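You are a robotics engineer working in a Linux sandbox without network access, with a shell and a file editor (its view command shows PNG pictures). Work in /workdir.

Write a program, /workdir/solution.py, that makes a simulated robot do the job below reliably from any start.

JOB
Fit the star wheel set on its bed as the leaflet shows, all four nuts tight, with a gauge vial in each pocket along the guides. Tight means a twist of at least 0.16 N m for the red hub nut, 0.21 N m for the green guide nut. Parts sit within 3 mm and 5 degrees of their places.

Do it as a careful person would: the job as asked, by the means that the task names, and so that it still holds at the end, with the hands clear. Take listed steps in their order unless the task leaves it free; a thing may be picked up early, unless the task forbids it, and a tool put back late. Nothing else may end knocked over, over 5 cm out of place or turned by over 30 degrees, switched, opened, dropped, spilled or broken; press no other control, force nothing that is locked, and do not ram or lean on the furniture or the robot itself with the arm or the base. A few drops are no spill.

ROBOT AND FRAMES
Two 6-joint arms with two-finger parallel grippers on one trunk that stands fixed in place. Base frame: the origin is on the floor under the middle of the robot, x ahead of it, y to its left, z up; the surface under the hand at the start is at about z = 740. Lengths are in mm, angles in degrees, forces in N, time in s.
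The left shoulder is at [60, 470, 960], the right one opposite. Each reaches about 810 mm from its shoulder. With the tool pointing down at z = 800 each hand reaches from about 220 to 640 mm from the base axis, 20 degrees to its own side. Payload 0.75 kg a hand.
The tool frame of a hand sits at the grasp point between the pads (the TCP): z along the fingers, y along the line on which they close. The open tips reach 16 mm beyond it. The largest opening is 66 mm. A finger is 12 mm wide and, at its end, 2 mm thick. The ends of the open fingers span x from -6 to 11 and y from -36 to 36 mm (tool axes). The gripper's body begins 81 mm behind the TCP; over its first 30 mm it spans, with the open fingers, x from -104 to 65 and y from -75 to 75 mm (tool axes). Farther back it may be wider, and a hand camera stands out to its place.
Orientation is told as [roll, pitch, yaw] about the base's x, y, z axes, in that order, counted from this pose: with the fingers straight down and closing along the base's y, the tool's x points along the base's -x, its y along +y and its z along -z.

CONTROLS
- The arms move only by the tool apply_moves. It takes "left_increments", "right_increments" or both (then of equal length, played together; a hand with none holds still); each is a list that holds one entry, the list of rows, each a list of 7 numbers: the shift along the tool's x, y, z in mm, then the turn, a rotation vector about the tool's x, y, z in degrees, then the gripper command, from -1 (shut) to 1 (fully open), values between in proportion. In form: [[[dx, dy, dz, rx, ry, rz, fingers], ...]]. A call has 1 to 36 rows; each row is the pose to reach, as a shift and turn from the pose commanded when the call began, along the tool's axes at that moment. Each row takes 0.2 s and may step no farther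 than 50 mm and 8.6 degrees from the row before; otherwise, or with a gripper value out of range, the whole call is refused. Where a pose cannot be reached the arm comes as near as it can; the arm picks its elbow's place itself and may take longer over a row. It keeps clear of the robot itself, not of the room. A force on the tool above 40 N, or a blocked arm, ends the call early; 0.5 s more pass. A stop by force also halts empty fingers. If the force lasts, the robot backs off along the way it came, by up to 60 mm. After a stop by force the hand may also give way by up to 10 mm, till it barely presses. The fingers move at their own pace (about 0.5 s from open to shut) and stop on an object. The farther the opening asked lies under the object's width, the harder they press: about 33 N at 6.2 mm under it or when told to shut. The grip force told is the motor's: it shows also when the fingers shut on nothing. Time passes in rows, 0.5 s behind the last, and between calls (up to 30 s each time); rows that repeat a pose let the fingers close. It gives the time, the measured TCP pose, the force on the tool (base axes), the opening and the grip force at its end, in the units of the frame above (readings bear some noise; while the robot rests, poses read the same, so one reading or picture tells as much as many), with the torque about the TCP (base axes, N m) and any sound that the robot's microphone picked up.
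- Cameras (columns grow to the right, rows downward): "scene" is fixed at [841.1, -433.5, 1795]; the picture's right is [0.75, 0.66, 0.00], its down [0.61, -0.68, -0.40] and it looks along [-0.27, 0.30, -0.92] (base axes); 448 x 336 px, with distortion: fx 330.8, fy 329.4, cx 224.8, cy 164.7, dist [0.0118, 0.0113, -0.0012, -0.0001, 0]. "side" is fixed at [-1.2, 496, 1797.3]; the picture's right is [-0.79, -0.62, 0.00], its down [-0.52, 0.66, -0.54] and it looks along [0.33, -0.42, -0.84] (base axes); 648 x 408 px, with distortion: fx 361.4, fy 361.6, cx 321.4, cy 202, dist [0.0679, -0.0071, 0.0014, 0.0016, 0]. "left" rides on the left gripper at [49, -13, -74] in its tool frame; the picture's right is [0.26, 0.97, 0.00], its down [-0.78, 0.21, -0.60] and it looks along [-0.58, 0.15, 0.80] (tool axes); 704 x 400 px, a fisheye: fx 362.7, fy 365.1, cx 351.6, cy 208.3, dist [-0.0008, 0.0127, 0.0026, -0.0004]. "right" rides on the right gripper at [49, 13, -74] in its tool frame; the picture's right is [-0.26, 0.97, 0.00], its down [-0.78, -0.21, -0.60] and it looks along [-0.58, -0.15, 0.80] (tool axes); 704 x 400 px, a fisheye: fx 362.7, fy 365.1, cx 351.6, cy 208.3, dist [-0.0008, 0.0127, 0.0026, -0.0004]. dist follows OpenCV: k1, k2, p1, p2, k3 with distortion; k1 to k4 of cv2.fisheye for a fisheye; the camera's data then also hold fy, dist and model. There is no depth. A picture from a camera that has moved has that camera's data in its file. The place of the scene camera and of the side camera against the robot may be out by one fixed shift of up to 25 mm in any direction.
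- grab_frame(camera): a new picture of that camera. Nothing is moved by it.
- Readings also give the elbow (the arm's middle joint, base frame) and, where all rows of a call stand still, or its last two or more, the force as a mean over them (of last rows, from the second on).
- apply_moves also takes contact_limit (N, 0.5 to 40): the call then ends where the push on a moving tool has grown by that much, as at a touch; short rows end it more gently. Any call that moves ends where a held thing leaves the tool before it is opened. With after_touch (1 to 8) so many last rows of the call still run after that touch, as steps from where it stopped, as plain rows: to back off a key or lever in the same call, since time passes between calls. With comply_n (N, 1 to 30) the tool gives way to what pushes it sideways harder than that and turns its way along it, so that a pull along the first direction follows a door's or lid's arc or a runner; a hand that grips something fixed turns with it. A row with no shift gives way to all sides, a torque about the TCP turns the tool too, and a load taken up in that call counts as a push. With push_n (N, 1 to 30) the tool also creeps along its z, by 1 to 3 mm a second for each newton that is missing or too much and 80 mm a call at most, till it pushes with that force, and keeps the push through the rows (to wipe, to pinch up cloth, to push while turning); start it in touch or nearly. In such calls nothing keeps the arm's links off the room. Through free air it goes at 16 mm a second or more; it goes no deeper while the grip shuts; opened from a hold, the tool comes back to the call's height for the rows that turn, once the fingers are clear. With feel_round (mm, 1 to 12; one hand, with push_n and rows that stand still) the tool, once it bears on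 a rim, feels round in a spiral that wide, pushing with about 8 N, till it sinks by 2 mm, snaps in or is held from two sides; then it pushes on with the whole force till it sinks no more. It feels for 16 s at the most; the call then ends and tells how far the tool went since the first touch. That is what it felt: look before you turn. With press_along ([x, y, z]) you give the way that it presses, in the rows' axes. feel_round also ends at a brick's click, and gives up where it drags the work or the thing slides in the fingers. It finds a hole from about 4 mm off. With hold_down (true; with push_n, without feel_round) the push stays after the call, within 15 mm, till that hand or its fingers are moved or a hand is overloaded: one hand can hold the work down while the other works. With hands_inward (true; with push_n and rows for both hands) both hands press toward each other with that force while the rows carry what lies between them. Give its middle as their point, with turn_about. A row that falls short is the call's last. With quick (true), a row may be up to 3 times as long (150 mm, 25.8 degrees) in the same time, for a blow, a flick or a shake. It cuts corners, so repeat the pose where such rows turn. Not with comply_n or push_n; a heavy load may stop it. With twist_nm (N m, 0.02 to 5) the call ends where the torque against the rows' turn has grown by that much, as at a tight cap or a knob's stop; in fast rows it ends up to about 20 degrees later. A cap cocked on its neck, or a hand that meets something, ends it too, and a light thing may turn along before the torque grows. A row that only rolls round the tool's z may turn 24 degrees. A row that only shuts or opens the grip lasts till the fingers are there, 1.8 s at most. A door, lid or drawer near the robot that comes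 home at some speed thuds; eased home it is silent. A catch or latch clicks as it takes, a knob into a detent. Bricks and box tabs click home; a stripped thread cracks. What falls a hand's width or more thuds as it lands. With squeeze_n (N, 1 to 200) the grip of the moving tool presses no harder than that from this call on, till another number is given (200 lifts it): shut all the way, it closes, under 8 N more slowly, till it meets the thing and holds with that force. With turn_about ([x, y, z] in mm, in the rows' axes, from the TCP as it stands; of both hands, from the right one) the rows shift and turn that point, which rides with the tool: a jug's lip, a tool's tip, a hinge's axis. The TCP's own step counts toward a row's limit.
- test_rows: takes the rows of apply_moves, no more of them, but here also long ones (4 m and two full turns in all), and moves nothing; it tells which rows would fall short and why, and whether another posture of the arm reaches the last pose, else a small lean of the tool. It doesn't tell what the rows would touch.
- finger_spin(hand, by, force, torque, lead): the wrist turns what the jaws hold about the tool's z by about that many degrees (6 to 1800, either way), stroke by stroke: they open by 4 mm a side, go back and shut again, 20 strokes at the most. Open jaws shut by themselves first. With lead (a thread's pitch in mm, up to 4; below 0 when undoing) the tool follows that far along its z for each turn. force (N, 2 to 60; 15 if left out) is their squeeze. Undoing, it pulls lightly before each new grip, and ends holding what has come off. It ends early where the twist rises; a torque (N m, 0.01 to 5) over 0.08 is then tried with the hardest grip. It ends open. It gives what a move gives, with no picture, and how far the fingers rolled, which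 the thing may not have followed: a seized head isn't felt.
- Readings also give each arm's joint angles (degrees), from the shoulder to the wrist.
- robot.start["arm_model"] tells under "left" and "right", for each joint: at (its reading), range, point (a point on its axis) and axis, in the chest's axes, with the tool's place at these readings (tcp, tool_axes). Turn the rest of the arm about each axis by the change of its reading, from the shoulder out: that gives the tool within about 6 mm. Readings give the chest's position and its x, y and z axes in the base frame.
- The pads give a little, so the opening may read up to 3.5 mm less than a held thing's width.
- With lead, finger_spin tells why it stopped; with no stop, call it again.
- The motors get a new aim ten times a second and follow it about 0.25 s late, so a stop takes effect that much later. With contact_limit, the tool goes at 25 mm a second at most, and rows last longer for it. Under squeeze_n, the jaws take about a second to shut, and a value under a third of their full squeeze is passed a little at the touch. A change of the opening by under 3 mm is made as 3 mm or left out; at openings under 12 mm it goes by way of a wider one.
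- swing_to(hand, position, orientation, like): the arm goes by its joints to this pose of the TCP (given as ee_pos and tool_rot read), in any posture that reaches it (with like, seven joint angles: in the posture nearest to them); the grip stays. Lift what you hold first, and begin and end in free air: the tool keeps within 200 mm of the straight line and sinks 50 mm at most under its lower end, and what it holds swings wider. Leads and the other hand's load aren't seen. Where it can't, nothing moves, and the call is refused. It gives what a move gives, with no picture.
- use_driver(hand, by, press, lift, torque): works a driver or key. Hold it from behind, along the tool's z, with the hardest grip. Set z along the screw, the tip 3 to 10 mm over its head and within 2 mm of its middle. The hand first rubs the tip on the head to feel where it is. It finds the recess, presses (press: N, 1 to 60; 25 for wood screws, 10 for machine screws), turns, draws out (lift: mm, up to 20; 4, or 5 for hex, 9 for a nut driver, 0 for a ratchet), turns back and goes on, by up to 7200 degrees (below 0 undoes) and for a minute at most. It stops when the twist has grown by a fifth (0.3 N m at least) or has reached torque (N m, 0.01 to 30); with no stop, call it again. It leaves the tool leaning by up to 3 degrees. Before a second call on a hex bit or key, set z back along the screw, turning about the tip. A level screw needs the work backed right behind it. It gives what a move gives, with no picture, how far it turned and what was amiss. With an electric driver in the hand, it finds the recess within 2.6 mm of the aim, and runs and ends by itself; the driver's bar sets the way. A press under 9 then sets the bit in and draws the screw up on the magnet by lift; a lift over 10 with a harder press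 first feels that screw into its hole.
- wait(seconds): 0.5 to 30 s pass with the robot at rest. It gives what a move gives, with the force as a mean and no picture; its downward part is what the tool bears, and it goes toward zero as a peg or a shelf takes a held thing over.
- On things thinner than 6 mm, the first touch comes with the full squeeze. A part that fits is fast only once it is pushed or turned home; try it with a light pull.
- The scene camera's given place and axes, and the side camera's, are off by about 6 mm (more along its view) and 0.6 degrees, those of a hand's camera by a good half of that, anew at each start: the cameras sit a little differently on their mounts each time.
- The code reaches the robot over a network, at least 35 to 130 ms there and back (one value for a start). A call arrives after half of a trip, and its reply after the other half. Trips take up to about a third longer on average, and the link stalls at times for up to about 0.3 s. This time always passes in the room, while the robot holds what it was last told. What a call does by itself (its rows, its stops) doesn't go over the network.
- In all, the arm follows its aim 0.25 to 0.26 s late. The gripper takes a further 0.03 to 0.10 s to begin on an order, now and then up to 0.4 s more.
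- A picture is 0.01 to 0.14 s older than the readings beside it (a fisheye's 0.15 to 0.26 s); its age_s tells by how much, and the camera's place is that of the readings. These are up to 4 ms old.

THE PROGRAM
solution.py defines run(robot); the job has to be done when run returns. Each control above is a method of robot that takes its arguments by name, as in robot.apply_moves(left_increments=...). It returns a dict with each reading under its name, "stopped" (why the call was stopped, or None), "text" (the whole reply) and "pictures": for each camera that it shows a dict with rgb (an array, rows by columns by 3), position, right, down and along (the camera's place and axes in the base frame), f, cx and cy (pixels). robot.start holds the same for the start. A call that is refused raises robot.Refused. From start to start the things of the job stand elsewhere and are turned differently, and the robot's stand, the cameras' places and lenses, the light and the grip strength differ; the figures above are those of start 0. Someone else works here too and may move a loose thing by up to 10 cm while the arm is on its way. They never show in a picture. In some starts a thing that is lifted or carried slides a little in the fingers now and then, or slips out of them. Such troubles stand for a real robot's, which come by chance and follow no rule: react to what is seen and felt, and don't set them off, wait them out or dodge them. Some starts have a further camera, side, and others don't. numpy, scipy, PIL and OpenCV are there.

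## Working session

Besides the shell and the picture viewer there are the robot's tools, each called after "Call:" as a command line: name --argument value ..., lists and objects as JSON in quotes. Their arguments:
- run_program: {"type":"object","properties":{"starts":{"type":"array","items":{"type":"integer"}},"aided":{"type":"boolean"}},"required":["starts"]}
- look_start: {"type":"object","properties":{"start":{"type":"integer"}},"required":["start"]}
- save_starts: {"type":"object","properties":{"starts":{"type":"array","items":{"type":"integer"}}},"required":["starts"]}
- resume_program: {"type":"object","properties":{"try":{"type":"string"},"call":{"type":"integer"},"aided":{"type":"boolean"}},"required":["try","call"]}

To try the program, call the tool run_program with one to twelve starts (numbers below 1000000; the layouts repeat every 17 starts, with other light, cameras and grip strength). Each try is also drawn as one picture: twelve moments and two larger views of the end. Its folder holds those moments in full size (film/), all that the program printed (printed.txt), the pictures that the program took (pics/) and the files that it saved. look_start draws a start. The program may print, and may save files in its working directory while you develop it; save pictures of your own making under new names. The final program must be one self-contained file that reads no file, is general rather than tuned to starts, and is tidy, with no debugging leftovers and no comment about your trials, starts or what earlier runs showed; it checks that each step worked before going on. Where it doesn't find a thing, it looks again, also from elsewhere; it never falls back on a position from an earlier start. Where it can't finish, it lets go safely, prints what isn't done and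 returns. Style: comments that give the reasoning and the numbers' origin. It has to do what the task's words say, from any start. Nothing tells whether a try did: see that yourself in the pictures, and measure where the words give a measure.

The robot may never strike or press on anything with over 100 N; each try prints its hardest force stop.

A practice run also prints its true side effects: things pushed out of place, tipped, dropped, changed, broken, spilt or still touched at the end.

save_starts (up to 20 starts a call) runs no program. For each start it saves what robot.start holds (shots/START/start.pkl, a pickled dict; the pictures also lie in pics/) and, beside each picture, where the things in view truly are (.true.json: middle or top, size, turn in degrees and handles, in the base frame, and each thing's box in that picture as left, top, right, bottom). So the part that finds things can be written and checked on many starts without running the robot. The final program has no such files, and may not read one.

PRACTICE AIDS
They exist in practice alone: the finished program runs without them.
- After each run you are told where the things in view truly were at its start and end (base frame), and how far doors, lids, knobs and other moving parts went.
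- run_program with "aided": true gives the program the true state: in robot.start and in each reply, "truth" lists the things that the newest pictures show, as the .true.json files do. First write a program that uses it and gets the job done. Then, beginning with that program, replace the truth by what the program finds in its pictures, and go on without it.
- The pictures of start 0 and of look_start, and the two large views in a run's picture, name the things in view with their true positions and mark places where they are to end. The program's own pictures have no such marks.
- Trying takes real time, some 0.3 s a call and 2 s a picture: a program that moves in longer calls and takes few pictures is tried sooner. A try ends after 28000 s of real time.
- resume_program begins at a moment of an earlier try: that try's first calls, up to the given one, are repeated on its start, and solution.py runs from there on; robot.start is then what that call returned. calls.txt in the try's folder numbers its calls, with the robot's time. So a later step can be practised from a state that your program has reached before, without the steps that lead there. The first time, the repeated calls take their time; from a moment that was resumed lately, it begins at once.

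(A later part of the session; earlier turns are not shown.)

Call:
run_program --starts '[212,213,214,215,216,217,218,219,220,221,222,223]' --aided false

```text
start 212: the program ran to its end; ended at 2467 s after 1427 calls; force stops 1, the hardest at 56 N; side effects: none; picture: runs/059_start212/film.png
truly, at the start (base frame, mm): shaft collar middle [487.0, -115.0, 746.0], turned -147.0 degrees; star wheel middle [708.0, -193.0, 751.0], turned -79.0 degrees; curved guide middle [514.0, 280.0, 745.0], turned -96.0 degrees; star wheel middle [718.0, -418.0, 751.0], turned -104.0 degrees; curved guide middle [682.0, 293.0, 745.0], turned -88.0 degrees; post spacer middle [395.0, -309.0, 746.0], turned 157.0 degrees; post spacer middle [635.0, -309.0, 746.0], turned -123.0 degrees; post spacer middle [416.0, -264.0, 746.0], turned 9.0 degrees; gauge vial middle [351.0, 146.0, 771.0], turned -66.0 degrees; gauge vial middle [361.0, -173.0, 771.0], turned -160.0 degrees; gauge vial middle [415.0, 128.0, 771.0], turned -60.0 degrees; gauge vial middle [563.0, -230.0, 771.0], turned 8.0 degrees; red hub nut middle [340.0, -364.0, 753.0], turned -178.0 degrees; green guide nut middle [523.0, 499.0, 753.0], turned -34.0 degrees; green guide nut middle [398.0, 43.0, 753.0], turned -121.0 degrees; green guide nut middle [317.0, 270.0, 753.0], turned 131.0 degrees
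truly, at the end (base frame, mm): shaft collar middle [613.0, 30.0, 758.0], turned -130.0 degrees; star wheel middle [614.0, 30.0, 797.0], turned -90.0 degrees; curved guide middle [656.0, 30.0, 791.0], turned -90.0 degrees; star wheel middle [614.0, 30.0, 775.0], turned -90.0 degrees; curved guide middle [656.0, 29.0, 769.0], turned -90.0 degrees; post spacer middle [701.0, 30.0, 780.0], turned -153.0 degrees; post spacer middle [614.0, -57.0, 780.0], turned -93.0 degrees; post spacer middle [614.0, 118.0, 780.0], turned 67.0 degrees; gauge vial middle [636.0, 82.0, 783.0], turned -80.0 degrees; gauge vial middle [668.0, 52.0, 783.0], turned -126.0 degrees; gauge vial middle [667.0, 8.0, 783.0], turned -48.0 degrees; gauge vial middle [636.0, -23.0, 783.0], turned 115.0 degrees; red hub nut middle [614.0, 30.0, 821.0], turned 102.0 degrees; green guide nut middle [702.0, 30.0, 809.0], turned -127.0 degrees; green guide nut middle [614.0, 117.0, 809.0], turned -134.0 degrees; green guide nut middle [614.0, -58.0, 809.0], turned -148.0 degrees
n663 the left arm was stopped: stopped in row 14 (left hand): the force on the tool passed its limit at 56 N (the readings are from after the stop); the commanded pose is now the measured one

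start 213: the program ran to its end; ended at 2630 s after 1532 calls; force stops 5, the hardest at 57 N; side effects: none; picture: runs/059_start213/film.png
truly, at the start (base frame, mm): shaft collar middle [451.0, -139.0, 746.0], turned 90.0 degrees; star wheel middle [686.0, -201.0, 751.0], turned -77.0 degrees; curved guide middle [568.0, 315.0, 745.0], turned -92.0 degrees; star wheel middle [633.0, -384.0, 751.0], turned 155.0 degrees; curved guide middle [714.0, 288.0, 745.0], turned -87.0 degrees; post spacer middle [512.0, -145.0, 746.0], turned 150.0 degrees; post spacer middle [361.0, -297.0, 746.0], turned -31.0 degrees; post spacer middle [487.0, -265.0, 746.0], turned -116.0 degrees; gauge vial middle [318.0, 256.0, 771.0], turned -126.0 degrees; gauge vial middle [567.0, -164.0, 771.0], turned 177.0 degrees; gauge vial middle [467.0, -3.0, 771.0], turned -28.0 degrees; gauge vial middle [324.0, -205.0, 771.0], turned 92.0 degrees; red hub nut middle [476.0, -206.0, 753.0], turned -21.0 degrees; green guide nut middle [399.0, 98.0, 753.0], turned 41.0 degrees; green guide nut middle [330.0, 159.0, 753.0], turned -63.0 degrees; green guide nut middle [423.0, 199.0, 753.0], turned 62.0 degrees
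truly, at the end (base frame, mm): shaft collar middle [613.0, 30.0, 758.0], turned 104.0 degrees; star wheel middle [614.0, 30.0, 797.0], turned -90.0 degrees; curved guide middle [656.0, 30.0, 791.0], turned -90.0 degrees; star wheel middle [614.0, 30.0, 775.0], turned 180.0 degrees; curved guide middle [657.0, 29.0, 769.0], turned -90.0 degrees; post spacer middle [702.0, 30.0, 780.0], turned -141.0 degrees; post spacer middle [614.0, -57.0, 780.0], turned -120.0 degrees; post spacer middle [615.0, 117.0, 780.0], turned -60.0 degrees; gauge vial middle [636.0, 82.0, 783.0], turned -39.0 degrees; gauge vial middle [636.0, -23.0, 783.0], turned 109.0 degrees; gauge vial middle [668.0, 7.0, 783.0], turned 47.0 degrees; gauge vial middle [668.0, 53.0, 783.0], turned 129.0 degrees; red hub nut middle [614.0, 30.0, 821.0], turned -17.0 degrees; green guide nut middle [701.0, 30.0, 809.0], turned 119.0 degrees; green guide nut middle [614.0, -57.0, 809.0], turned -119.0 degrees; green guide nut middle [614.0, 117.0, 809.0], turned 51.0 degrees
n497 the left arm has fallen short
n745 the left arm was stopped: stopped in row 13 (left hand): the force on the tool passed its limit at 57 N (the readings are from after the stop); the commanded pose is now the measured one
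n759 the left arm was stopped: stopped in row 9 (left hand): the force on the tool passed its limit at 44 N (the readings are from after the stop); the commanded pose is now the measured one
n772 the left arm was stopped: stopped in row 11 (left hand): the force on the tool passed its limit at 43 N (the readings are from after the stop); the commanded pose is now the measured one
n786 the left arm was stopped: stopped in row 9 (left hand): the force on the tool passed its limit at 40 N (the readings are from after the stop); the commanded pose is now the measured one
n801 the left arm was stopped: stopped in row 10 (left hand): the force on the tool passed its limit at 46 N (the readings are from after the stop); the commanded pose is now the measured one

start 214: the program ran to its end; ended at 2527 s after 1483 calls; force stops 0; side effects: none; picture: runs/059_start214/film.png
truly, at the start (base frame, mm): shaft collar middle [484.0, -145.0, 746.0], turned -6.0 degrees; star wheel middle [650.0, -208.0, 751.0], turned -84.0 degrees; curved guide middle [582.0, 288.0, 745.0], turned -92.0 degrees; star wheel middle [406.0, -378.0, 751.0], turned 158.0 degrees; curved guide middle [713.0, 285.0, 745.0], turned -87.0 degrees; post spacer middle [496.0, -266.0, 746.0], turned -164.0 degrees; post spacer middle [383.0, -209.0, 746.0], turned 123.0 degrees; post spacer middle [536.0, -169.0, 746.0], turned 171.0 degrees; gauge vial middle [579.0, 507.0, 771.0], turned -30.0 degrees; gauge vial middle [386.0, 63.0, 771.0], turned -42.0 degrees; gauge vial middle [420.0, -44.0, 771.0], turned -151.0 degrees; gauge vial middle [341.0, -74.0, 771.0], turned 58.0 degrees; red hub nut middle [415.0, -145.0, 753.0], turned 130.0 degrees; green guide nut middle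 [483.0, 252.0, 753.0], turned -129.0 degrees; green guide nut middle [423.0, 294.0, 753.0], turned 108.0 degrees; green guide nut middle [477.0, 114.0, 753.0], turned -109.0 degrees
truly, at the end (base frame, mm): shaft collar middle [614.0, 30.0, 758.0], turned -85.0 degrees; star wheel middle [614.0, 30.0, 775.0], turned -91.0 degrees; curved guide middle [656.0, 29.0, 791.0], turned -90.0 degrees; star wheel middle [614.0, 30.0, 797.0], turned -91.0 degrees; curved guide middle [657.0, 29.0, 769.0], turned -90.0 degrees; post spacer middle [701.0, 30.0, 780.0], turned -67.0 degrees; post spacer middle [614.0, -58.0, 780.0], turned 99.0 degrees; post spacer middle [614.0, 117.0, 780.0], turned -155.0 degrees; gauge vial middle [668.0, 7.0, 783.0], turned -45.0 degrees; gauge vial middle [634.0, -24.0, 783.0], turned -75.0 degrees; gauge vial middle [668.0, 52.0, 783.0], turned -86.0 degrees; gauge vial middle [636.0, 83.0, 783.0], turned 89.0 degrees; red hub nut middle [614.0, 30.0, 821.0], turned 102.0 degrees; green guide nut middle [614.0, 117.0, 809.0], turned 173.0 degrees; green guide nut middle [614.0, -58.0, 809.0], turned 97.0 degrees; green guide nut middle [702.0, 30.0, 809.0], turned -125.0 degrees

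start 215: the program ran to its end; ended at 2534 s after 1471 calls; force stops 5, the hardest at 73 N; side effects: none; picture: runs/059_start215/film.png
truly, at the start (base frame, mm): shaft collar middle [420.0, -106.0, 746.0], turned 73.0 degrees; star wheel middle [701.0, -231.0, 751.0], turned -97.0 degrees; curved guide middle [586.0, 295.0, 745.0], turned -90.0 degrees; star wheel middle [635.0, -395.0, 751.0], turned -172.0 degrees; curved guide middle [723.0, 306.0, 745.0], turned -90.0 degrees; post spacer middle [576.0, -146.0, 746.0], turned -24.0 degrees; post spacer middle [497.0, -26.0, 746.0], turned 79.0 degrees; post spacer middle [280.0, -77.0, 746.0], turned 173.0 degrees; gauge vial middle [485.0, 217.0, 771.0], turned 168.0 degrees; gauge vial middle [553.0, -202.0, 771.0], turned 164.0 degrees; gauge vial middle [417.0, 161.0, 771.0], turned -100.0 degrees; gauge vial middle [485.0, 153.0, 771.0], turned -63.0 degrees; red hub nut middle [468.0, 66.0, 753.0], turned -58.0 degrees; green guide nut middle [376.0, 398.0, 753.0], turned 70.0 degrees; green guide nut middle [403.0, -49.0, 753.0], turned -161.0 degrees; green guide nut middle [490.0, 376.0, 753.0], turned -69.0 degrees
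truly, at the end (base frame, mm): shaft collar middle [614.0, 30.0, 758.0], turned 99.0 degrees; star wheel middle [614.0, 30.0, 775.0], turned -91.0 degrees; curved guide middle [656.0, 31.0, 769.0], turned -90.0 degrees; star wheel middle [614.0, 30.0, 797.0], turned -91.0 degrees; curved guide middle [655.0, 31.0, 791.0], turned -90.0 degrees; post spacer middle [614.0, -57.0, 780.0], turned 12.0 degrees; post spacer middle [615.0, 117.0, 780.0], turned 97.0 degrees; post spacer middle [702.0, 30.0, 780.0], turned -141.0 degrees; gauge vial middle [636.0, 82.0, 783.0], turned 140.0 degrees; gauge vial middle [634.0, -24.0, 783.0], turned -96.0 degrees; gauge vial middle [667.0, 7.0, 783.0], turned -87.0 degrees; gauge vial middle [667.0, 51.0, 783.0], turned -153.0 degrees; red hub nut middle [614.0, 30.0, 821.0], turned -123.0 degrees; green guide nut middle [614.0, -57.0, 809.0], turned -78.0 degrees; green guide nut middle [701.0, 30.0, 809.0], turned -178.0 degrees; green guide nut middle [614.0, 117.0, 809.0], turned -131.0 degrees
n143 the guide is not where it was
n395 the left arm was stopped: stopped in row 10 (left hand): the held thing left the tool; the commanded pose is now the measured one
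n472 the right arm was stopped: stopped in row 7 (right hand): the held thing left the tool; the commanded pose is now the measured one
n684 the left arm was stopped: stopped in row 18 (left hand): the force on the tool passed its limit at 73 N (the readings are from after the stop); the commanded pose is now the measured one
n696 the left arm was stopped: stopped in row 10 (left hand): the force on the tool passed its limit at 40 N (the readings are from after the stop); the commanded pose is now the measured one
n721 the left arm was stopped: stopped in row 10 (left hand): the force on the tool passed its limit at 49 N (the readings are from after the stop); the commanded pose is now the measured one
n735 the left arm was stopped: stopped in row 9 (left hand): the force on the tool passed its limit at 50 N (the readings are from after the stop); the commanded pose is now the measured one
n749 the left arm was stopped: stopped in row 9 (left hand): the force on the tool passed its limit at 41 N (the readings are from after the stop); the commanded pose is now the measured one

start 216: the program ran to its end; ended at 2497 s after 1444 calls; force stops 6, the hardest at 62 N; side effects: none; picture: runs/059_start216/film.png
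truly, at the start (base frame, mm): shaft collar middle [397.0, -308.0, 746.0], turned 38.0 degrees; star wheel middle [697.0, -207.0, 751.0], turned -83.0 degrees; curved guide middle [586.0, 295.0, 745.0], turned -90.0 degrees; star wheel middle [722.0, -396.0, 751.0], turned 2.0 degrees; curved guide middle [728.0, 319.0, 745.0], turned -90.0 degrees; post spacer middle [476.0, -22.0, 746.0], turned -148.0 degrees; post spacer middle [520.0, -430.0, 746.0], turned -166.0 degrees; post spacer middle [517.0, -260.0, 746.0], turned 122.0 degrees; gauge vial middle [388.0, 257.0, 771.0], turned 62.0 degrees; gauge vial middle [355.0, 135.0, 771.0], turned -115.0 degrees; gauge vial middle [467.0, 207.0, 771.0], turned -93.0 degrees; gauge vial middle [432.0, 112.0, 771.0], turned 28.0 degrees; red hub nut middle [589.0, -448.0, 753.0], turned 12.0 degrees; green guide nut middle [424.0, 317.0, 753.0], turned -146.0 degrees; green guide nut middle [426.0, 43.0, 753.0], turned 147.0 degrees; green guide nut middle [327.0, 307.0, 753.0], turned 150.0 degrees
truly, at the end (base frame, mm): shaft collar middle [614.0, 30.0, 758.0], turned 80.0 degrees; star wheel middle [614.0, 30.0, 775.0], turned -90.0 degrees; curved guide middle [656.0, 29.0, 791.0], turned -90.0 degrees; star wheel middle [614.0, 30.0, 797.0], turned 0.0 degrees; curved guide middle [656.0, 29.0, 769.0], turned -90.0 degrees; post spacer middle [702.0, 30.0, 780.0], turned -170.0 degrees; post spacer middle [614.0, 118.0, 780.0], turned -103.0 degrees; post spacer middle [614.0, -57.0, 780.0], turned 104.0 degrees; gauge vial middle [637.0, -23.0, 783.0], turned 87.0 degrees; gauge vial middle [666.0, 52.0, 783.0], turned -98.0 degrees; gauge vial middle [636.0, 83.0, 783.0], turned -110.0 degrees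; gauge vial middle [666.0, 8.0, 783.0], turned 46.0 degrees; red hub nut middle [614.0, 30.0, 821.0], turned 42.0 degrees; green guide nut middle [702.0, 30.0, 809.0], turned -62.0 degrees; green guide nut middle [614.0, 117.0, 809.0], turned 112.0 degrees; green guide nut middle [614.0, -58.0, 809.0], turned -18.0 degrees
n679 the left arm was stopped: stopped in row 12 (left hand): the force on the tool passed its limit at 62 N (the readings are from after the stop); the commanded pose is now the measured one
n702 the left arm was stopped: stopped in row 15 (left hand): the force on the tool passed its limit at 53 N (the readings are from after the stop); the commanded pose is now the measured one
n718 the left arm was stopped: stopped in row 14 (left hand): the force on the tool passed its limit at 50 N (the readings are from after the stop); the commanded pose is now the measured one
n733 the left arm was stopped: stopped in row 16 (left hand): the force on the tool passed its limit at 52 N (the readings are from after the stop); the commanded pose is now the measured one
n746 the left arm was stopped: stopped in row 10 (left hand): the force on the tool passed its limit at 48 N (the readings are from after the stop); the commanded pose is now the measured one
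n758 the left arm was stopped: stopped in row 8 (left hand): the force on the tool passed its limit at 45 N (the readings are from after the stop); the commanded pose is now the measured one

start 217: the program ran to its end; ended at 2511 s after 1446 calls; force stops 3, the hardest at 53 N; side effects: none; picture: runs/059_start217/film.png
truly, at the start (base frame, mm): shaft collar middle [461.0, 31.0, 746.0], turned 96.0 degrees; star wheel middle [652.0, -188.0, 751.0], turned 146.0 degrees; curved guide middle [570.0, 327.0, 745.0], turned -86.0 degrees; star wheel middle [618.0, -421.0, 751.0], turned 145.0 degrees; curved guide middle [710.0, 277.0, 745.0], turned -88.0 degrees; post spacer middle [440.0, -51.0, 746.0], turned 58.0 degrees; post spacer middle [400.0, 9.0, 746.0], turned -84.0 degrees; post spacer middle [408.0, -340.0, 746.0], turned -145.0 degrees; gauge vial middle [412.0, 183.0, 771.0], turned -38.0 degrees; gauge vial middle [423.0, 341.0, 771.0], turned 151.0 degrees; gauge vial middle [379.0, 113.0, 771.0], turned 73.0 degrees; gauge vial middle [441.0, -139.0, 771.0], turned 6.0 degrees; red hub nut middle [517.0, -267.0, 753.0], turned -83.0 degrees; green guide nut middle [535.0, 512.0, 753.0], turned 176.0 degrees; green guide nut middle [486.0, 190.0, 753.0], turned -74.0 degrees; green guide nut middle [339.0, 242.0, 753.0], turned 155.0 degrees
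truly, at the end (base frame, mm): shaft collar middle [613.0, 30.0, 758.0], turned 80.0 degrees; star wheel middle [614.0, 30.0, 797.0], turned -179.0 degrees; curved guide middle [657.0, 30.0, 791.0], turned -90.0 degrees; star wheel middle [614.0, 30.0, 775.0], turned -179.0 degrees; curved guide middle [656.0, 30.0, 769.0], turned -90.0 degrees; post spacer middle [701.0, 31.0, 780.0], turned 87.0 degrees; post spacer middle [615.0, 118.0, 780.0], turned -61.0 degrees; post spacer middle [614.0, -57.0, 780.0], turned 142.0 degrees; gauge vial middle [668.0, 51.0, 783.0], turned -36.0 degrees; gauge vial middle [637.0, 83.0, 783.0], turned 70.0 degrees; gauge vial middle [668.0, 7.0, 783.0], turned 79.0 degrees; gauge vial middle [637.0, -23.0, 783.0], turned 39.0 degrees; red hub nut middle [614.0, 30.0, 821.0], turned -66.0 degrees; green guide nut middle [701.0, 30.0, 809.0], turned 114.0 degrees; green guide nut middle [614.0, 118.0, 809.0], turned -69.0 degrees; green guide nut middle [614.0, -57.0, 809.0], turned 158.0 degrees
n618 the left arm was stopped: stopped in row 11 (left hand): the force on the tool passed its limit at 51 N (the readings are from after the stop); the commanded pose is now the measured one
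n632 the left arm was stopped: stopped in row 15 (left hand): the force on the tool passed its limit at 53 N (the readings are from after the stop); the commanded pose is now the measured one
n659 the left arm was stopped: stopped in row 16 (left hand): the force on the tool passed its limit at 53 N (the readings are from after the stop); the commanded pose is now the measured one
n678 the green nut is not where it was
n1185 the left arm was stopped: stopped in row 8 (left hand): the held thing left the tool; the commanded pose is now the measured one

start 218: the program ran to its end; ended at 2360 s after 1332 calls; force stops 0; side effects: none; picture: runs/059_start218/film.png
truly, at the start (base frame, mm): shaft collar middle [455.0, -159.0, 746.0], turned -68.0 degrees; star wheel middle [736.0, -281.0, 751.0], turned -104.0 degrees; curved guide middle [536.0, 295.0, 745.0], turned -90.0 degrees; star wheel middle [534.0, -321.0, 751.0], turned -110.0 degrees; curved guide middle [671.0, 307.0, 745.0], turned -95.0 degrees; post spacer middle [415.0, -216.0, 746.0], turned 85.0 degrees; post spacer middle [545.0, -185.0, 746.0], turned -115.0 degrees; post spacer middle [423.0, -99.0, 746.0], turned -26.0 degrees; gauge vial middle [341.0, 6.0, 771.0], turned 77.0 degrees; gauge vial middle [376.0, 154.0, 771.0], turned 94.0 degrees; gauge vial middle [372.0, 255.0, 771.0], turned 153.0 degrees; gauge vial middle [429.0, 174.0, 771.0], turned -93.0 degrees; red hub nut middle [347.0, -231.0, 753.0], turned -121.0 degrees; green guide nut middle [288.0, 295.0, 753.0], turned 53.0 degrees; green guide nut middle [350.0, 349.0, 753.0], turned -161.0 degrees; green guide nut middle [439.0, 65.0, 753.0], turned 94.0 degrees
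truly, at the end (base frame, mm): shaft collar middle [564.0, 29.0, 758.0], turned -160.0 degrees; star wheel middle [564.0, 30.0, 775.0], turned -90.0 degrees; curved guide middle [606.0, 30.0, 769.0], turned -90.0 degrees; star wheel middle [564.0, 30.0, 797.0], turned 180.0 degrees; curved guide middle [607.0, 30.0, 791.0], turned -90.0 degrees; post spacer middle [565.0, 118.0, 780.0], turned 135.0 degrees; post spacer middle [565.0, -57.0, 780.0], turned -103.0 degrees; post spacer middle [651.0, 30.0, 780.0], turned -20.0 degrees; gauge vial middle [617.0, 53.0, 783.0], turned 103.0 degrees; gauge vial middle [617.0, 9.0, 783.0], turned 69.0 degrees; gauge vial middle [586.0, -23.0, 783.0], turned 23.0 degrees; gauge vial middle [586.0, 83.0, 783.0], turned -94.0 degrees; red hub nut middle [564.0, 30.0, 821.0], turned 166.0 degrees; green guide nut middle [564.0, 118.0, 809.0], turned 44.0 degrees; green guide nut middle [652.0, 30.0, 809.0], turned -139.0 degrees; green guide nut middle [564.0, -57.0, 809.0], turned 61.0 degrees
n663 the green nut is not where it was

start 219: the program ran to its end; ended at 2534 s after 1427 calls; force stops 0; side effects: none; picture: runs/059_start219/film.png
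truly, at the start (base frame, mm): shaft collar middle [323.0, -42.0, 746.0], turned -135.0 degrees; star wheel middle [642.0, -176.0, 751.0], turned -58.0 degrees; curved guide middle [558.0, 291.0, 745.0], turned 92.0 degrees; star wheel middle [722.0, -394.0, 751.0], turned -92.0 degrees; curved guide middle [733.0, 325.0, 745.0], turned -89.0 degrees; post spacer middle [506.0, -277.0, 746.0], turned -152.0 degrees; post spacer middle [371.0, -226.0, 746.0], turned 115.0 degrees; post spacer middle [508.0, -234.0, 746.0], turned 54.0 degrees; gauge vial middle [427.0, 369.0, 771.0], turned 65.0 degrees; gauge vial middle [490.0, -113.0, 771.0], turned -103.0 degrees; gauge vial middle [486.0, -5.0, 771.0], turned 136.0 degrees; gauge vial middle [503.0, -184.0, 771.0], turned 31.0 degrees; red hub nut middle [358.0, -340.0, 753.0], turned 114.0 degrees; green guide nut middle [322.0, 88.0, 753.0], turned 141.0 degrees; green guide nut middle [407.0, 152.0, 753.0], turned 147.0 degrees; green guide nut middle [500.0, 431.0, 753.0], turned 67.0 degrees
truly, at the end (base frame, mm): shaft collar middle [613.0, 30.0, 758.0], turned -34.0 degrees; star wheel middle [614.0, 30.0, 797.0], turned -1.0 degrees; curved guide middle [657.0, 30.0, 791.0], turned -90.0 degrees; star wheel middle [614.0, 30.0, 775.0], turned -91.0 degrees; curved guide middle [657.0, 29.0, 769.0], turned -90.0 degrees; post spacer middle [701.0, 30.0, 780.0], turned -71.0 degrees; post spacer middle [614.0, 117.0, 780.0], turned 164.0 degrees; post spacer middle [614.0, -58.0, 780.0], turned 36.0 degrees; gauge vial middle [638.0, 83.0, 783.0], turned -21.0 degrees; gauge vial middle [667.0, 51.0, 783.0], turned -107.0 degrees; gauge vial middle [667.0, 7.0, 783.0], turned -144.0 degrees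; gauge vial middle [636.0, -23.0, 783.0], turned 121.0 degrees; red hub nut middle [614.0, 30.0, 821.0], turned -138.0 degrees; green guide nut middle [614.0, -58.0, 809.0], turned 66.0 degrees; green guide nut middle [701.0, 30.0, 809.0], turned 120.0 degrees; green guide nut middle [614.0, 117.0, 809.0], turned 2.0 degrees

start 220: the program ran to its end; ended at 2599 s after 1500 calls; force stops 7, the hardest at 67 N; side effects: none; picture: runs/059_start220/film.png
truly, at the start (base frame, mm): shaft collar middle [339.0, -182.0, 746.0], turned -82.0 degrees; star wheel middle [676.0, -229.0, 751.0], turned -93.0 degrees; curved guide middle [574.0, 281.0, 745.0], turned -90.0 degrees; star wheel middle [637.0, -354.0, 751.0], turned -127.0 degrees; curved guide middle [717.0, 300.0, 745.0], turned -97.0 degrees; post spacer middle [492.0, -345.0, 746.0], turned -68.0 degrees; post spacer middle [508.0, -222.0, 746.0], turned -54.0 degrees; post spacer middle [436.0, -402.0, 746.0], turned -18.0 degrees; gauge vial middle [470.0, -90.0, 771.0], turned -156.0 degrees; gauge vial middle [474.0, 51.0, 771.0], turned 46.0 degrees; gauge vial middle [483.0, 170.0, 771.0], turned 167.0 degrees; gauge vial middle [395.0, 52.0, 771.0], turned 83.0 degrees; red hub nut middle [488.0, -156.0, 753.0], turned -64.0 degrees; green guide nut middle [486.0, 254.0, 753.0], turned -92.0 degrees; green guide nut middle [424.0, 353.0, 753.0], turned 56.0 degrees; green guide nut middle [372.0, 133.0, 753.0], turned 67.0 degrees
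truly, at the end (base frame, mm): star wheel middle [614.0, 30.0, 797.0], turned -91.0 degrees; curved guide middle [657.0, 30.0, 769.0], turned -90.0 degrees; star wheel middle [614.0, 30.0, 775.0], turned -91.0 degrees; curved guide middle [657.0, 29.0, 791.0], turned -90.0 degrees; post spacer middle [614.0, 117.0, 780.0], turned -4.0 degrees; post spacer middle [614.0, -58.0, 780.0], turned -22.0 degrees; post spacer middle [702.0, 30.0, 780.0], turned 36.0 degrees; gauge vial middle [668.0, 51.0, 783.0], turned -134.0 degrees; gauge vial middle [638.0, 82.0, 783.0], turned 61.0 degrees; gauge vial middle [668.0, 6.0, 783.0], turned 170.0 degrees; gauge vial middle [636.0, -23.0, 783.0], turned 81.0 degrees; red hub nut middle [614.0, 30.0, 821.0], turned -83.0 degrees; green guide nut middle [702.0, 30.0, 809.0], turned -176.0 degrees; green guide nut middle [614.0, -58.0, 809.0], turned 96.0 degrees; green guide nut middle [614.0, 117.0, 809.0], turned 47.0 degrees
n138 the guide is not where it was
n704 the left arm was stopped: stopped in row 13 (left hand): the force on the tool passed its limit at 67 N (the readings are from after the stop); the commanded pose is now the measured one
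n705 the left arm was stopped: stopped (left hand): the force on the tool passed its limit at 53 N (the readings are from after the stop); the commanded pose is now the measured one
n750 the left arm was stopped: stopped in row 15 (left hand): the force on the tool passed its limit at 54 N (the readings are from after the stop); the commanded pose is now the measured one
n765 the left arm was stopped: stopped in row 12 (left hand): the force on the tool passed its limit at 52 N (the readings are from after the stop); the commanded pose is now the measured one
n781 the left arm was stopped: stopped in row 8 (left hand): the force on the tool passed its limit at 45 N (the readings are from after the stop); the commanded pose is now the measured one
n796 the left arm was stopped: stopped in row 9 (left hand): the force on the tool passed its limit at 41 N (the readings are from after the stop); the commanded pose is now the measured one
n808 the left arm was stopped: stopped in row 13 (left hand): the force on the tool passed its limit at 52 N (the readings are from after the stop); the commanded pose is now the measured one

start 221: the program ran to its end; ended at 2813 s after 1668 calls; force stops 9, the hardest at 67 N; side effects: none; picture: runs/059_start221/film.png
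truly, at the start (base frame, mm): shaft collar middle [287.0, -154.0, 746.0], turned 94.0 degrees; star wheel middle [683.0, -195.0, 751.0], turned -70.0 degrees; curved guide middle [414.0, 450.0, 745.0], turned -73.0 degrees; star wheel middle [649.0, -406.0, 751.0], turned 135.0 degrees; curved guide middle [684.0, 322.0, 745.0], turned -122.0 degrees; post spacer middle [333.0, -308.0, 746.0], turned -112.0 degrees; post spacer middle [429.0, -203.0, 746.0], turned -170.0 degrees; post spacer middle [556.0, -228.0, 746.0], turned -33.0 degrees; gauge vial middle [427.0, 144.0, 771.0], turned 156.0 degrees; gauge vial middle [460.0, 27.0, 771.0], turned 142.0 degrees; gauge vial middle [404.0, -92.0, 771.0], turned -32.0 degrees; gauge vial middle [460.0, -133.0, 771.0], turned 108.0 degrees; red hub nut middle [516.0, -287.0, 753.0], turned -178.0 degrees; green guide nut middle [465.0, 196.0, 753.0], turned -85.0 degrees; green guide nut middle [503.0, 301.0, 753.0], turned 154.0 degrees; green guide nut middle [407.0, 260.0, 753.0], turned 110.0 degrees
truly, at the end (base frame, mm): shaft collar middle [614.0, 30.0, 758.0], turned 148.0 degrees; star wheel middle [614.0, 30.0, 775.0], turned -91.0 degrees; curved guide middle [656.0, 30.0, 791.0], turned -90.0 degrees; star wheel middle [614.0, 30.0, 797.0], turned 179.0 degrees; curved guide middle [656.0, 29.0, 769.0], turned -90.0 degrees; post spacer middle [614.0, -57.0, 780.0], turned -3.0 degrees; post spacer middle [614.0, 118.0, 780.0], turned -119.0 degrees; gauge vial middle [666.0, 8.0, 783.0], turned -179.0 degrees; gauge vial middle [635.0, -24.0, 783.0], turned 150.0 degrees; gauge vial middle [637.0, 82.0, 783.0], turned -8.0 degrees; gauge vial middle [668.0, 51.0, 783.0], turned 100.0 degrees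; red hub nut middle [614.0, 30.0, 821.0], turned -144.0 degrees; green guide nut middle [614.0, 117.0, 809.0], turned -130.0 degrees; green guide nut middle [702.0, 30.0, 809.0], turned 118.0 degrees; green guide nut middle [614.0, -58.0, 809.0], turned 102.0 degrees
n400 the left spacer has shifted in the fingers
n784 the left arm was stopped: stopped in row 7 (left hand): the force on the tool passed its limit at 40 N (the readings are from after the stop); the commanded pose is now the measured one
n794 the left arm was stopped: stopped in row 9 (left hand): the force on the tool passed its limit at 67 N (the readings are from after the stop); the commanded pose is now the measured one
n847 the left arm was stopped: stopped in row 16 (left hand): the force on the tool passed its limit at 53 N (the readings are from after the stop); the commanded pose is now the measured one
n860 the left arm was stopped: stopped in row 8 (left hand): the force on the tool passed its limit at 40 N (the readings are from after the stop); the commanded pose is now the measured one
n885 the left arm was stopped: stopped in row 9 (left hand): the force on the tool passed its limit at 40 N (the readings are from after the stop); the commanded pose is now the measured one
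n913 the left arm was stopped: stopped in row 8 (left hand): the force on the tool passed its limit at 43 N (the readings are from after the stop); the commanded pose is now the measured one
n938 the left arm was stopped: stopped in row 8 (left hand): the force on the tool passed its limit at 44 N (the readings are from after the stop); the commanded pose is now the measured one
n952 the left arm was stopped: stopped in row 8 (left hand): the force on the tool passed its limit at 44 N (the readings are from after the stop); the commanded pose is now the measured one
n966 the left arm was stopped: stopped in row 8 (left hand): the force on the tool passed its limit at 47 N (the readings are from after the stop); the commanded pose is now the measured one

start 222: the program ran to its end; ended at 2536 s after 1421 calls; force stops 0; side effects: none; picture: runs/059_start222/film.png
truly, at the start (base frame, mm): shaft collar middle [330.0, -290.0, 746.0], turned 137.0 degrees; star wheel middle [684.0, -182.0, 751.0], turned -77.0 degrees; curved guide middle [564.0, 340.0, 745.0], turned -103.0 degrees; star wheel middle [659.0, -345.0, 751.0], turned 87.0 degrees; curved guide middle [720.0, 317.0, 745.0], turned -89.0 degrees; post spacer middle [465.0, -166.0, 746.0], turned -22.0 degrees; post spacer middle [396.0, -176.0, 746.0], turned -40.0 degrees; post spacer middle [531.0, -227.0, 746.0], turned -9.0 degrees; gauge vial middle [443.0, 139.0, 771.0], turned -119.0 degrees; gauge vial middle [528.0, -161.0, 771.0], turned -26.0 degrees; gauge vial middle [459.0, -94.0, 771.0], turned 80.0 degrees; gauge vial middle [404.0, -380.0, 771.0], turned -99.0 degrees; red hub nut middle [466.0, 20.0, 753.0], turned 56.0 degrees; green guide nut middle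 [325.0, 211.0, 753.0], turned -92.0 degrees; green guide nut middle [356.0, -52.0, 753.0], turned -117.0 degrees; green guide nut middle [372.0, 361.0, 753.0], turned 166.0 degrees
truly, at the end (base frame, mm): shaft collar middle [614.0, 30.0, 758.0], turned -176.0 degrees; star wheel middle [614.0, 30.0, 775.0], turned -90.0 degrees; curved guide middle [656.0, 30.0, 791.0], turned -90.0 degrees; star wheel middle [614.0, 30.0, 797.0], turned 180.0 degrees; curved guide middle [656.0, 30.0, 769.0], turned -90.0 degrees; post spacer middle [614.0, -57.0, 780.0], turned -52.0 degrees; post spacer middle [702.0, 30.0, 780.0], turned -22.0 degrees; post spacer middle [614.0, 118.0, 780.0], turned 51.0 degrees; gauge vial middle [666.0, 8.0, 783.0], turned -90.0 degrees; gauge vial middle [636.0, 82.0, 783.0], turned 13.0 degrees; gauge vial middle [667.0, 52.0, 783.0], turned 74.0 degrees; gauge vial middle [636.0, -23.0, 783.0], turned 178.0 degrees; red hub nut middle [614.0, 30.0, 821.0], turned 83.0 degrees; green guide nut middle [614.0, 117.0, 809.0], turned 177.0 degrees; green guide nut middle [702.0, 30.0, 809.0], turned -123.0 degrees; green guide nut middle [614.0, -58.0, 809.0], turned -15.0 degrees
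n94 the collar is not where it was

start 223: the program ran to its end; ended at 2539 s after 1449 calls; force stops 6, the hardest at 60 N; side effects: none; picture: runs/059_start223/film.png
truly, at the start (base frame, mm): shaft collar middle [372.0, -394.0, 746.0], turned 147.0 degrees; star wheel middle [701.0, -208.0, 751.0], turned -75.0 degrees; curved guide middle [572.0, 274.0, 745.0], turned -92.0 degrees; star wheel middle [672.0, -354.0, 751.0], turned -141.0 degrees; curved guide middle [725.0, 305.0, 745.0], turned -89.0 degrees; post spacer middle [560.0, -148.0, 746.0], turned -178.0 degrees; post spacer middle [474.0, -159.0, 746.0], turned 88.0 degrees; post spacer middle [514.0, -270.0, 746.0], turned 13.0 degrees; gauge vial middle [520.0, -207.0, 771.0], turned -124.0 degrees; gauge vial middle [353.0, 273.0, 771.0], turned 54.0 degrees; gauge vial middle [387.0, -216.0, 771.0], turned -93.0 degrees; gauge vial middle [516.0, -435.0, 771.0], turned 109.0 degrees; red hub nut middle [382.0, 87.0, 753.0], turned -94.0 degrees; green guide nut middle [405.0, 445.0, 753.0], turned -54.0 degrees; green guide nut middle [468.0, 64.0, 753.0], turned -7.0 degrees; green guide nut middle [349.0, 193.0, 753.0], turned -72.0 degrees
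truly, at the end (base frame, mm): shaft collar middle [613.0, 29.0, 758.0], turned -130.0 degrees; star wheel middle [614.0, 30.0, 797.0], turned -90.0 degrees; curved guide middle [655.0, 30.0, 791.0], turned -90.0 degrees; star wheel middle [614.0, 30.0, 775.0], turned -90.0 degrees; curved guide middle [656.0, 29.0, 769.0], turned -90.0 degrees; post spacer middle [614.0, -57.0, 780.0], turned 170.0 degrees; post spacer middle [614.0, 118.0, 780.0], turned 76.0 degrees; gauge vial middle [667.0, 7.0, 783.0], turned -101.0 degrees; gauge vial middle [667.0, 52.0, 783.0], turned 139.0 degrees; gauge vial middle [637.0, 83.0, 783.0], turned -78.0 degrees; gauge vial middle [636.0, -24.0, 783.0], turned 164.0 degrees; red hub nut middle [614.0, 30.0, 821.0], turned -39.0 degrees; green guide nut middle [614.0, -58.0, 809.0], turned 157.0 degrees; green guide nut middle [702.0, 30.0, 809.0], turned -2.0 degrees; green guide nut middle [614.0, 117.0, 809.0], turned -71.0 degrees
n664 the left arm was stopped: stopped in row 16 (left hand): the force on the tool passed its limit at 53 N (the readings are from after the stop); the commanded pose is now the measured one
n680 the left arm was stopped: stopped in row 9 (left hand): the force on the tool passed its limit at 40 N (the readings are from after the stop); the commanded pose is now the measured one
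n694 the left arm was stopped: stopped in row 13 (left hand): the force on the tool passed its limit at 60 N (the readings are from after the stop); the commanded pose is now the measured one
n709 the left arm was stopped: stopped in row 10 (left hand): the force on the tool passed its limit at 40 N (the readings are from after the stop); the commanded pose is now the measured one
n723 the left arm was stopped: stopped in row 10 (left hand): the force on the tool passed its limit at 40 N (the readings are from after the stop); the commanded pose is now the measured one
n737 the left arm was stopped: stopped in row 10 (left hand): the force on the tool passed its limit at 40 N (the readings are from after the stop); the commanded pose is now the measured one
n1341 the vial at 67.5 degrees has shifted in the fingers
```

```bash
cd /workdir && cat /tmp/tw5.py && python /tmp/tw5.py 059 | cut -c1-220; grep -h REVIEW runs/059_start*/out.txt; cp solution.py old/logging_059.py; cat src/*.py > old/src_only_059.py
```

```text
import glob,re,sys
w=lambda a,p=360:(a+p/2)%p-p/2
for f in sorted(glob.glob(f'runs/{sys.argv[1]}_start*/out.txt')):
    out=[]; cur=None
    for l in open(f).read().split('\n'):
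        m=re.match(r'\s+SEATED t\d+ the (.*) nut',l)
        if m: cur=[]; name=m[1]; st=0
        if cur is None: continue
        m=re.match(r'\s+L1 .* ye (\S+) ',l)
        if m: cur.append(float(m[1]))
        if 'STOP' in l: st+=1
        if 'TIGHTENED' in l:
            o=[(y-cur[0]+50)%60-50 for y in cur]
            out.append(f"{name.split()[0]} y0 {cur[0]:.0f} n{len(cur)-2} s{st} {o[1]:.0f}>{o[-1]:.0f}"); cur=None
    print(f[14:17],' | '.join(out))
212 middle y0 21 n7 s1 -6>-28 | left y0 24 n5 s0 -5>-39 | right y0 16 n5 s0 -11>-45 | red y0 -19 n3 s0 8>1
213 middle y0 25 n6 s5 -8>-26 | left y0 28 n4 s0 -8>-37 | right y0 -20 n4 s0 -9>-38 | red y0 -17 n3 s0 7>0
214 middle y0 26 n9 s0 -6>-30 | left y0 29 n4 s0 -8>-35 | right y0 17 n4 s0 -6>-40 | red y0 -19 n3 s0 8>0
215 middle y0 23 n7 s5 -4>-21 | left y0 27 n6 s0 -6>-38 | right y0 18 n3 s0 -8>-37 | red y0 21 n4 s0 -12>-25
216 middle y0 25 n11 s6 -5>-27 | left y0 27 n4 s0 -7>-35 | right y0 18 n3 s0 -6>-36 | red y0 -18 n3 s0 9>0
217 middle y0 24 n7 s3 -6>-29 | left y0 -27 n5 s0 -11>-41 | right y0 17 n4 s0 -8>-40 | red y0 -6 n3 s0 9>0
218 middle y0 24 n5 s0 -7>-43 | left y0 24 n6 s0 -6>-41 | right y0 -22 n4 s0 -9>-38 | red y0 -15 n3 s0 8>0
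219 middle y0 25 n8 s0 -4>-25 | left y0 29 n3 s0 -7>-27 | right y0 -27 n4 s0 -5>-27 | red y0 -20 n3 s0 8>0
220 middle y0 24 n8 s7 2>-20 | left y0 25 n5 s0 -6>-39 | right y0 15 n3 s0 -11>-39 | red y0 -24 n3 s0 3>0
221 middle y0 23 n17 s9 -6>-25 | left y0 27 n4 s0 -6>-37 | right y0 18 n3 s0 -6>-37 | red y0 -24 n2 s0 1>0
222 middle y0 23 n9 s0 7>-28 | left y0 -29 n4 s0 -9>-36 | right y0 18 n4 s0 -9>-35 | red y0 22 n2 s0 2>2
223 middle y0 25 n9 s6 -6>-27 | left y0 25 n4 s0 -8>-35 | right y0 14 n4 s0 -9>-37 | red y0 22 n2 s0 0>-1
REVIEW []
REVIEW []
REVIEW []
REVIEW []
REVIEW []
REVIEW []
REVIEW []
REVIEW []
REVIEW []
REVIEW []
REVIEW []
REVIEW []
```

View /workdir/runs/059_start215/film.png

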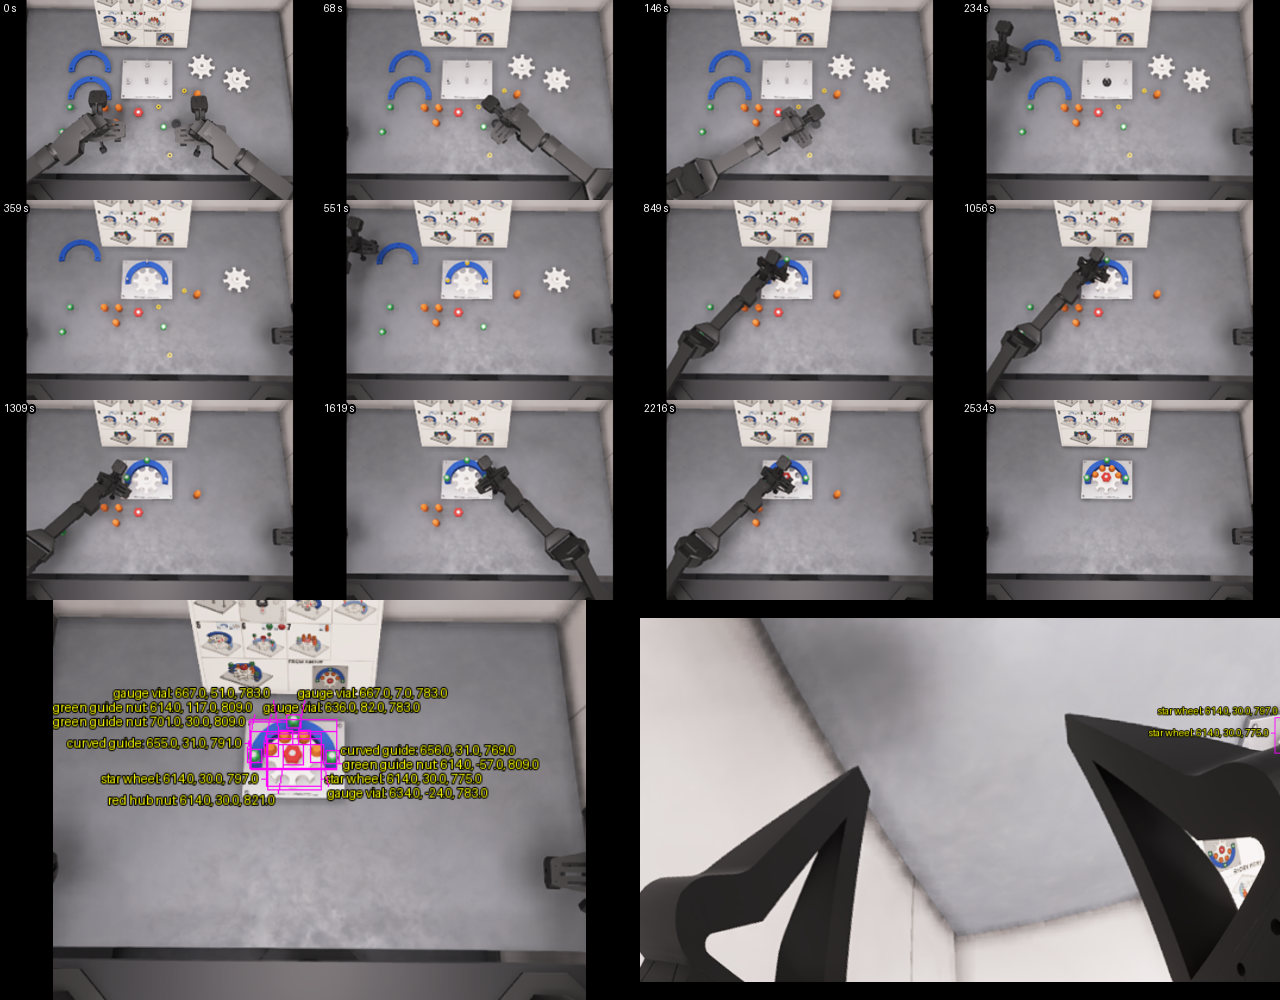

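```bash
cd /workdir && for s in 220 215; do echo == $s; awk '/SEATED.*middle green/,/TIGHTENED/' runs/059_start$s/out.txt | grep -v "^   look\|^TIGHT\|TROUBLE\|SHORT" | tail -n +12 | cut -c1-130 | sed -E 's/\(the readings.*//; s/stopped in //; s/\(left hand\): the force on the tool passed its limit//; s/ \(0, 0\)//' ; done
```

```text
== 220
  L0 n645 t945 h 3.4 ye 27 [-17.7 1.0 0.5] 
  L0 n650 t958 h 2.7 ye 26 [-16.2 -0.9 2.1] 
  L0 n655 t971 h 2.1 ye 29 [-19.1 0.4 0.7] 
  L0 n660 t983 h 1.3 ye 25 [-15.5 -0.5 2.8] 
  L0 n665 t996 h 0.5 ye 29 [-18.3 -0.2 0.1] 
  L0 n670 t1009 h 0.1 ye -18 [-15.0 -0.3 2.3] 
  L0 n675 t1021 h 0.0 ye -24 [-17.5 -0.8 -0.3] 
  L0 n680 t1034 h -0.1 ye -28 [-19.7 -0.8 -2.5] 
  L1 n684 t1039 h 0.1 ye 26 [-40.6 0.4 42.3] 
  EMB [1.1 -0.5 1.0] a3 ph-28 y0 w34.6 f-10 q70.3,13,16
     shut [1.9 0.7 1.0] a3 ph-28 y0 w24.7 f-8 q70.4,13,16
     end [2.4 -0.5 2.0] a-10 ph-15 y0 w24.7 f-1 q70.5,-54,14
     sound 0.5
  L1 n694 t1056 h 0.2 ye 19 [-39.6 -0.1 41.8] 
  EMB [-6.1 2.1 2.1] a9 ph25 y0 w34.8 f-9 q69.4,29,22
     shut [-6.7 0.3 3.0] a10 ph25 y0 w20.4 f-18 q69.4,28,23
  STOP 704 row 13  at 67 N 
  STOP 705 stopped  at 53 N 
  L1 n714 t1084 h 0.2 ye 10 [-38.6 -0.2 41.8] 
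  L0 n717 t1088 h 0.1 ye 9 [-19.9 0.6 0.3] 
  L0 n722 t1101 h 0.1 ye 9 [-16.1 -0.3 5.5] greenN 0.58 n302 x2 [-0.4 -0.3 0.1 0.0 -0.0 -11.9]
  L0 n727 t1116 h 0.0 ye 10 [-17.1 0.4 1.7] 
  L0 n732 t1133 h -0.1 ye 9 [-19.5 -0.6 -2.6] 
  L0 n737 t1146 h -0.0 ye -15 [-17.1 -0.5 2.2] 
  L1 n741 t1150 h 0.1 ye 11 [-40.4 1.6 42.0] greenN 0.57 n238 x3 [-0.3 -1.7 1.3 -0.0 0.0 -1.9]
  EMB [-5.5 -0.5 -1.1] a9 ph25 y0 w34.1 f-9 q70.1,30,21
     shut [-6.1 0.6 -1.4] a10 ph25 y0 w20.6 f-17 q70.1,30,22
  STOP 750 row 15  at 54 N 
     sound 0.0625
  L1 n756 t1174 h 0.2 ye 6 [-39.6 -0.3 42.1] 
  EMB [-4.2 -1.7 -0.8] a9 ph25 y0 w34.8 f-2 q70.5,31,21
  STOP 765 row 12  at 52 N 
     sound 0.25
  L1 n771 t1196 h 0.2 ye 5 [-40.3 -1.0 43.1] greenN 0.59 n238 x2 [1.3 -1.0 1.2 -0.0 -0.0 8.2]
  EMB [-3.4 0.2 1.4] a10 ph25 y0 w34.3 f-8 q70.1,31,21
  STOP 781 row 8  at 45 N 
     sound 0.25
  L1 n787 t1218 h 0.2 ye 6 [-40.6 0.1 42.4] 
  EMB [-3.6 -0.1 -0.2] a9 ph25 y0 w34.6 f-8 q70.3,31,21
  STOP 796 row 9  at 41 N 
     sound 0.25
  L1 n802 t1240 h 0.2 ye 5 [-39.6 -0.4 41.4] 
  EMB [-4.4 0.6 0.1] a9 ph25 y0 w34.6 f-7 q70.3,29,22
  STOP 808 row 13  at 52 N 
     sound 0.25
  L1 n814 t1259 h 0.3 ye 4 [-39.8 -1.1 41.6] 
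  TIGHTENED t1259 green nut short of stop 0
== 215
  L0 n625 t905 h 3.3 ye 27 [-16.9 -2.1 -4.6] 
  L0 n630 t918 h 2.7 ye -25 [-20.2 -1.4 -2.7] 
  L0 n635 t930 h 2.1 ye 28 [-18.2 -0.3 -1.1] 
  L0 n640 t943 h 1.0 ye -25 [-16.8 0.1 2.7] 
  L0 n645 t956 h 0.6 ye 30 [-15.6 2.2 3.9] 
  L0 n650 t969 h 0.2 ye 27 [-17.2 1.0 -0.0] 
  L0 n655 t982 h 0.1 ye 21 [-17.4 1.4 2.3] 
  L0 n660 t994 h 0.1 ye 28 [-18.2 -2.0 1.0] 
  L1 n664 t1000 h 0.2 ye 19 [-42.9 0.0 40.1] 
  EMB [-6.7 0.0 -1.8] a11 ph24 y0 w34.3 f1 q68.6,36,19
     shut [-6.8 0.5 -2.0] a12 ph23 y0 w19.4 f-7 q68.6,38,19
     end [-6.8 0.5 -2.0] a12 ph23 y0 w19.4 f-6 q68.6,38,19
     sound 0
  L1 n676 t1018 h 0.3 ye 18 [-39.7 0.5 41.2] 
  EMB [-6.8 1.2 0.7] a11 ph23 y0 w34.3 f-7 q69.2,31,22
     shut [-6.9 0.4 2.4] a11 ph23 y0 w20.0 f-18 q69.1,31,23
  STOP 684 row 18  at 73 N 
     sound 0.0625
  L1 n690 t1042 h 0.3 ye 3 [-40.0 -1.1 42.6] 
  EMB [-3.8 -1.2 0.1] a10 ph25 y0 w34.0 f-8 q70.1,28,22
  STOP 696 row 10  at 40 N 
     sound 0.25
  L1 n702 t1060 h 0.3 ye 3 [-40.5 0.2 42.5] 
  EMB [-4.0 0.0 -3.6] a10 ph24 y0 w34.8 f-4 q70.2,31,21
     sound 0
  L1 n714 t1076 h 0.3 ye 3 [-40.2 -0.1 40.5] 
  EMB [-2.7 -1.1 -1.1] a10 ph25 y0 w34.8 f1 q70.4,29,21
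  STOP 721 row 10  at 49 N 
     sound 0.25
  L1 n727 t1096 h 0.3 ye 2 [-40.0 -1.4 42.2] 
  EMB [-2.6 -0.3 -0.3] a10 ph25 y0 w34.6 f-4 q70.4,29,21
  STOP 735 row 9  at 50 N 
     sound 0.25
  L1 n741 t1116 h 0.3 ye 2 [-40.4 -0.6 41.8] 
  EMB [-3.8 1.0 -1.3] a10 ph25 y0 w34.0 f-9 q70.3,28,22
  STOP 749 row 9  at 41 N 
     sound 0.25
  L1 n755 t1136 h 0.3 ye 2 [-39.9 -0.5 41.0] 
  TIGHTENED t1136 green nut short of stop 0
```

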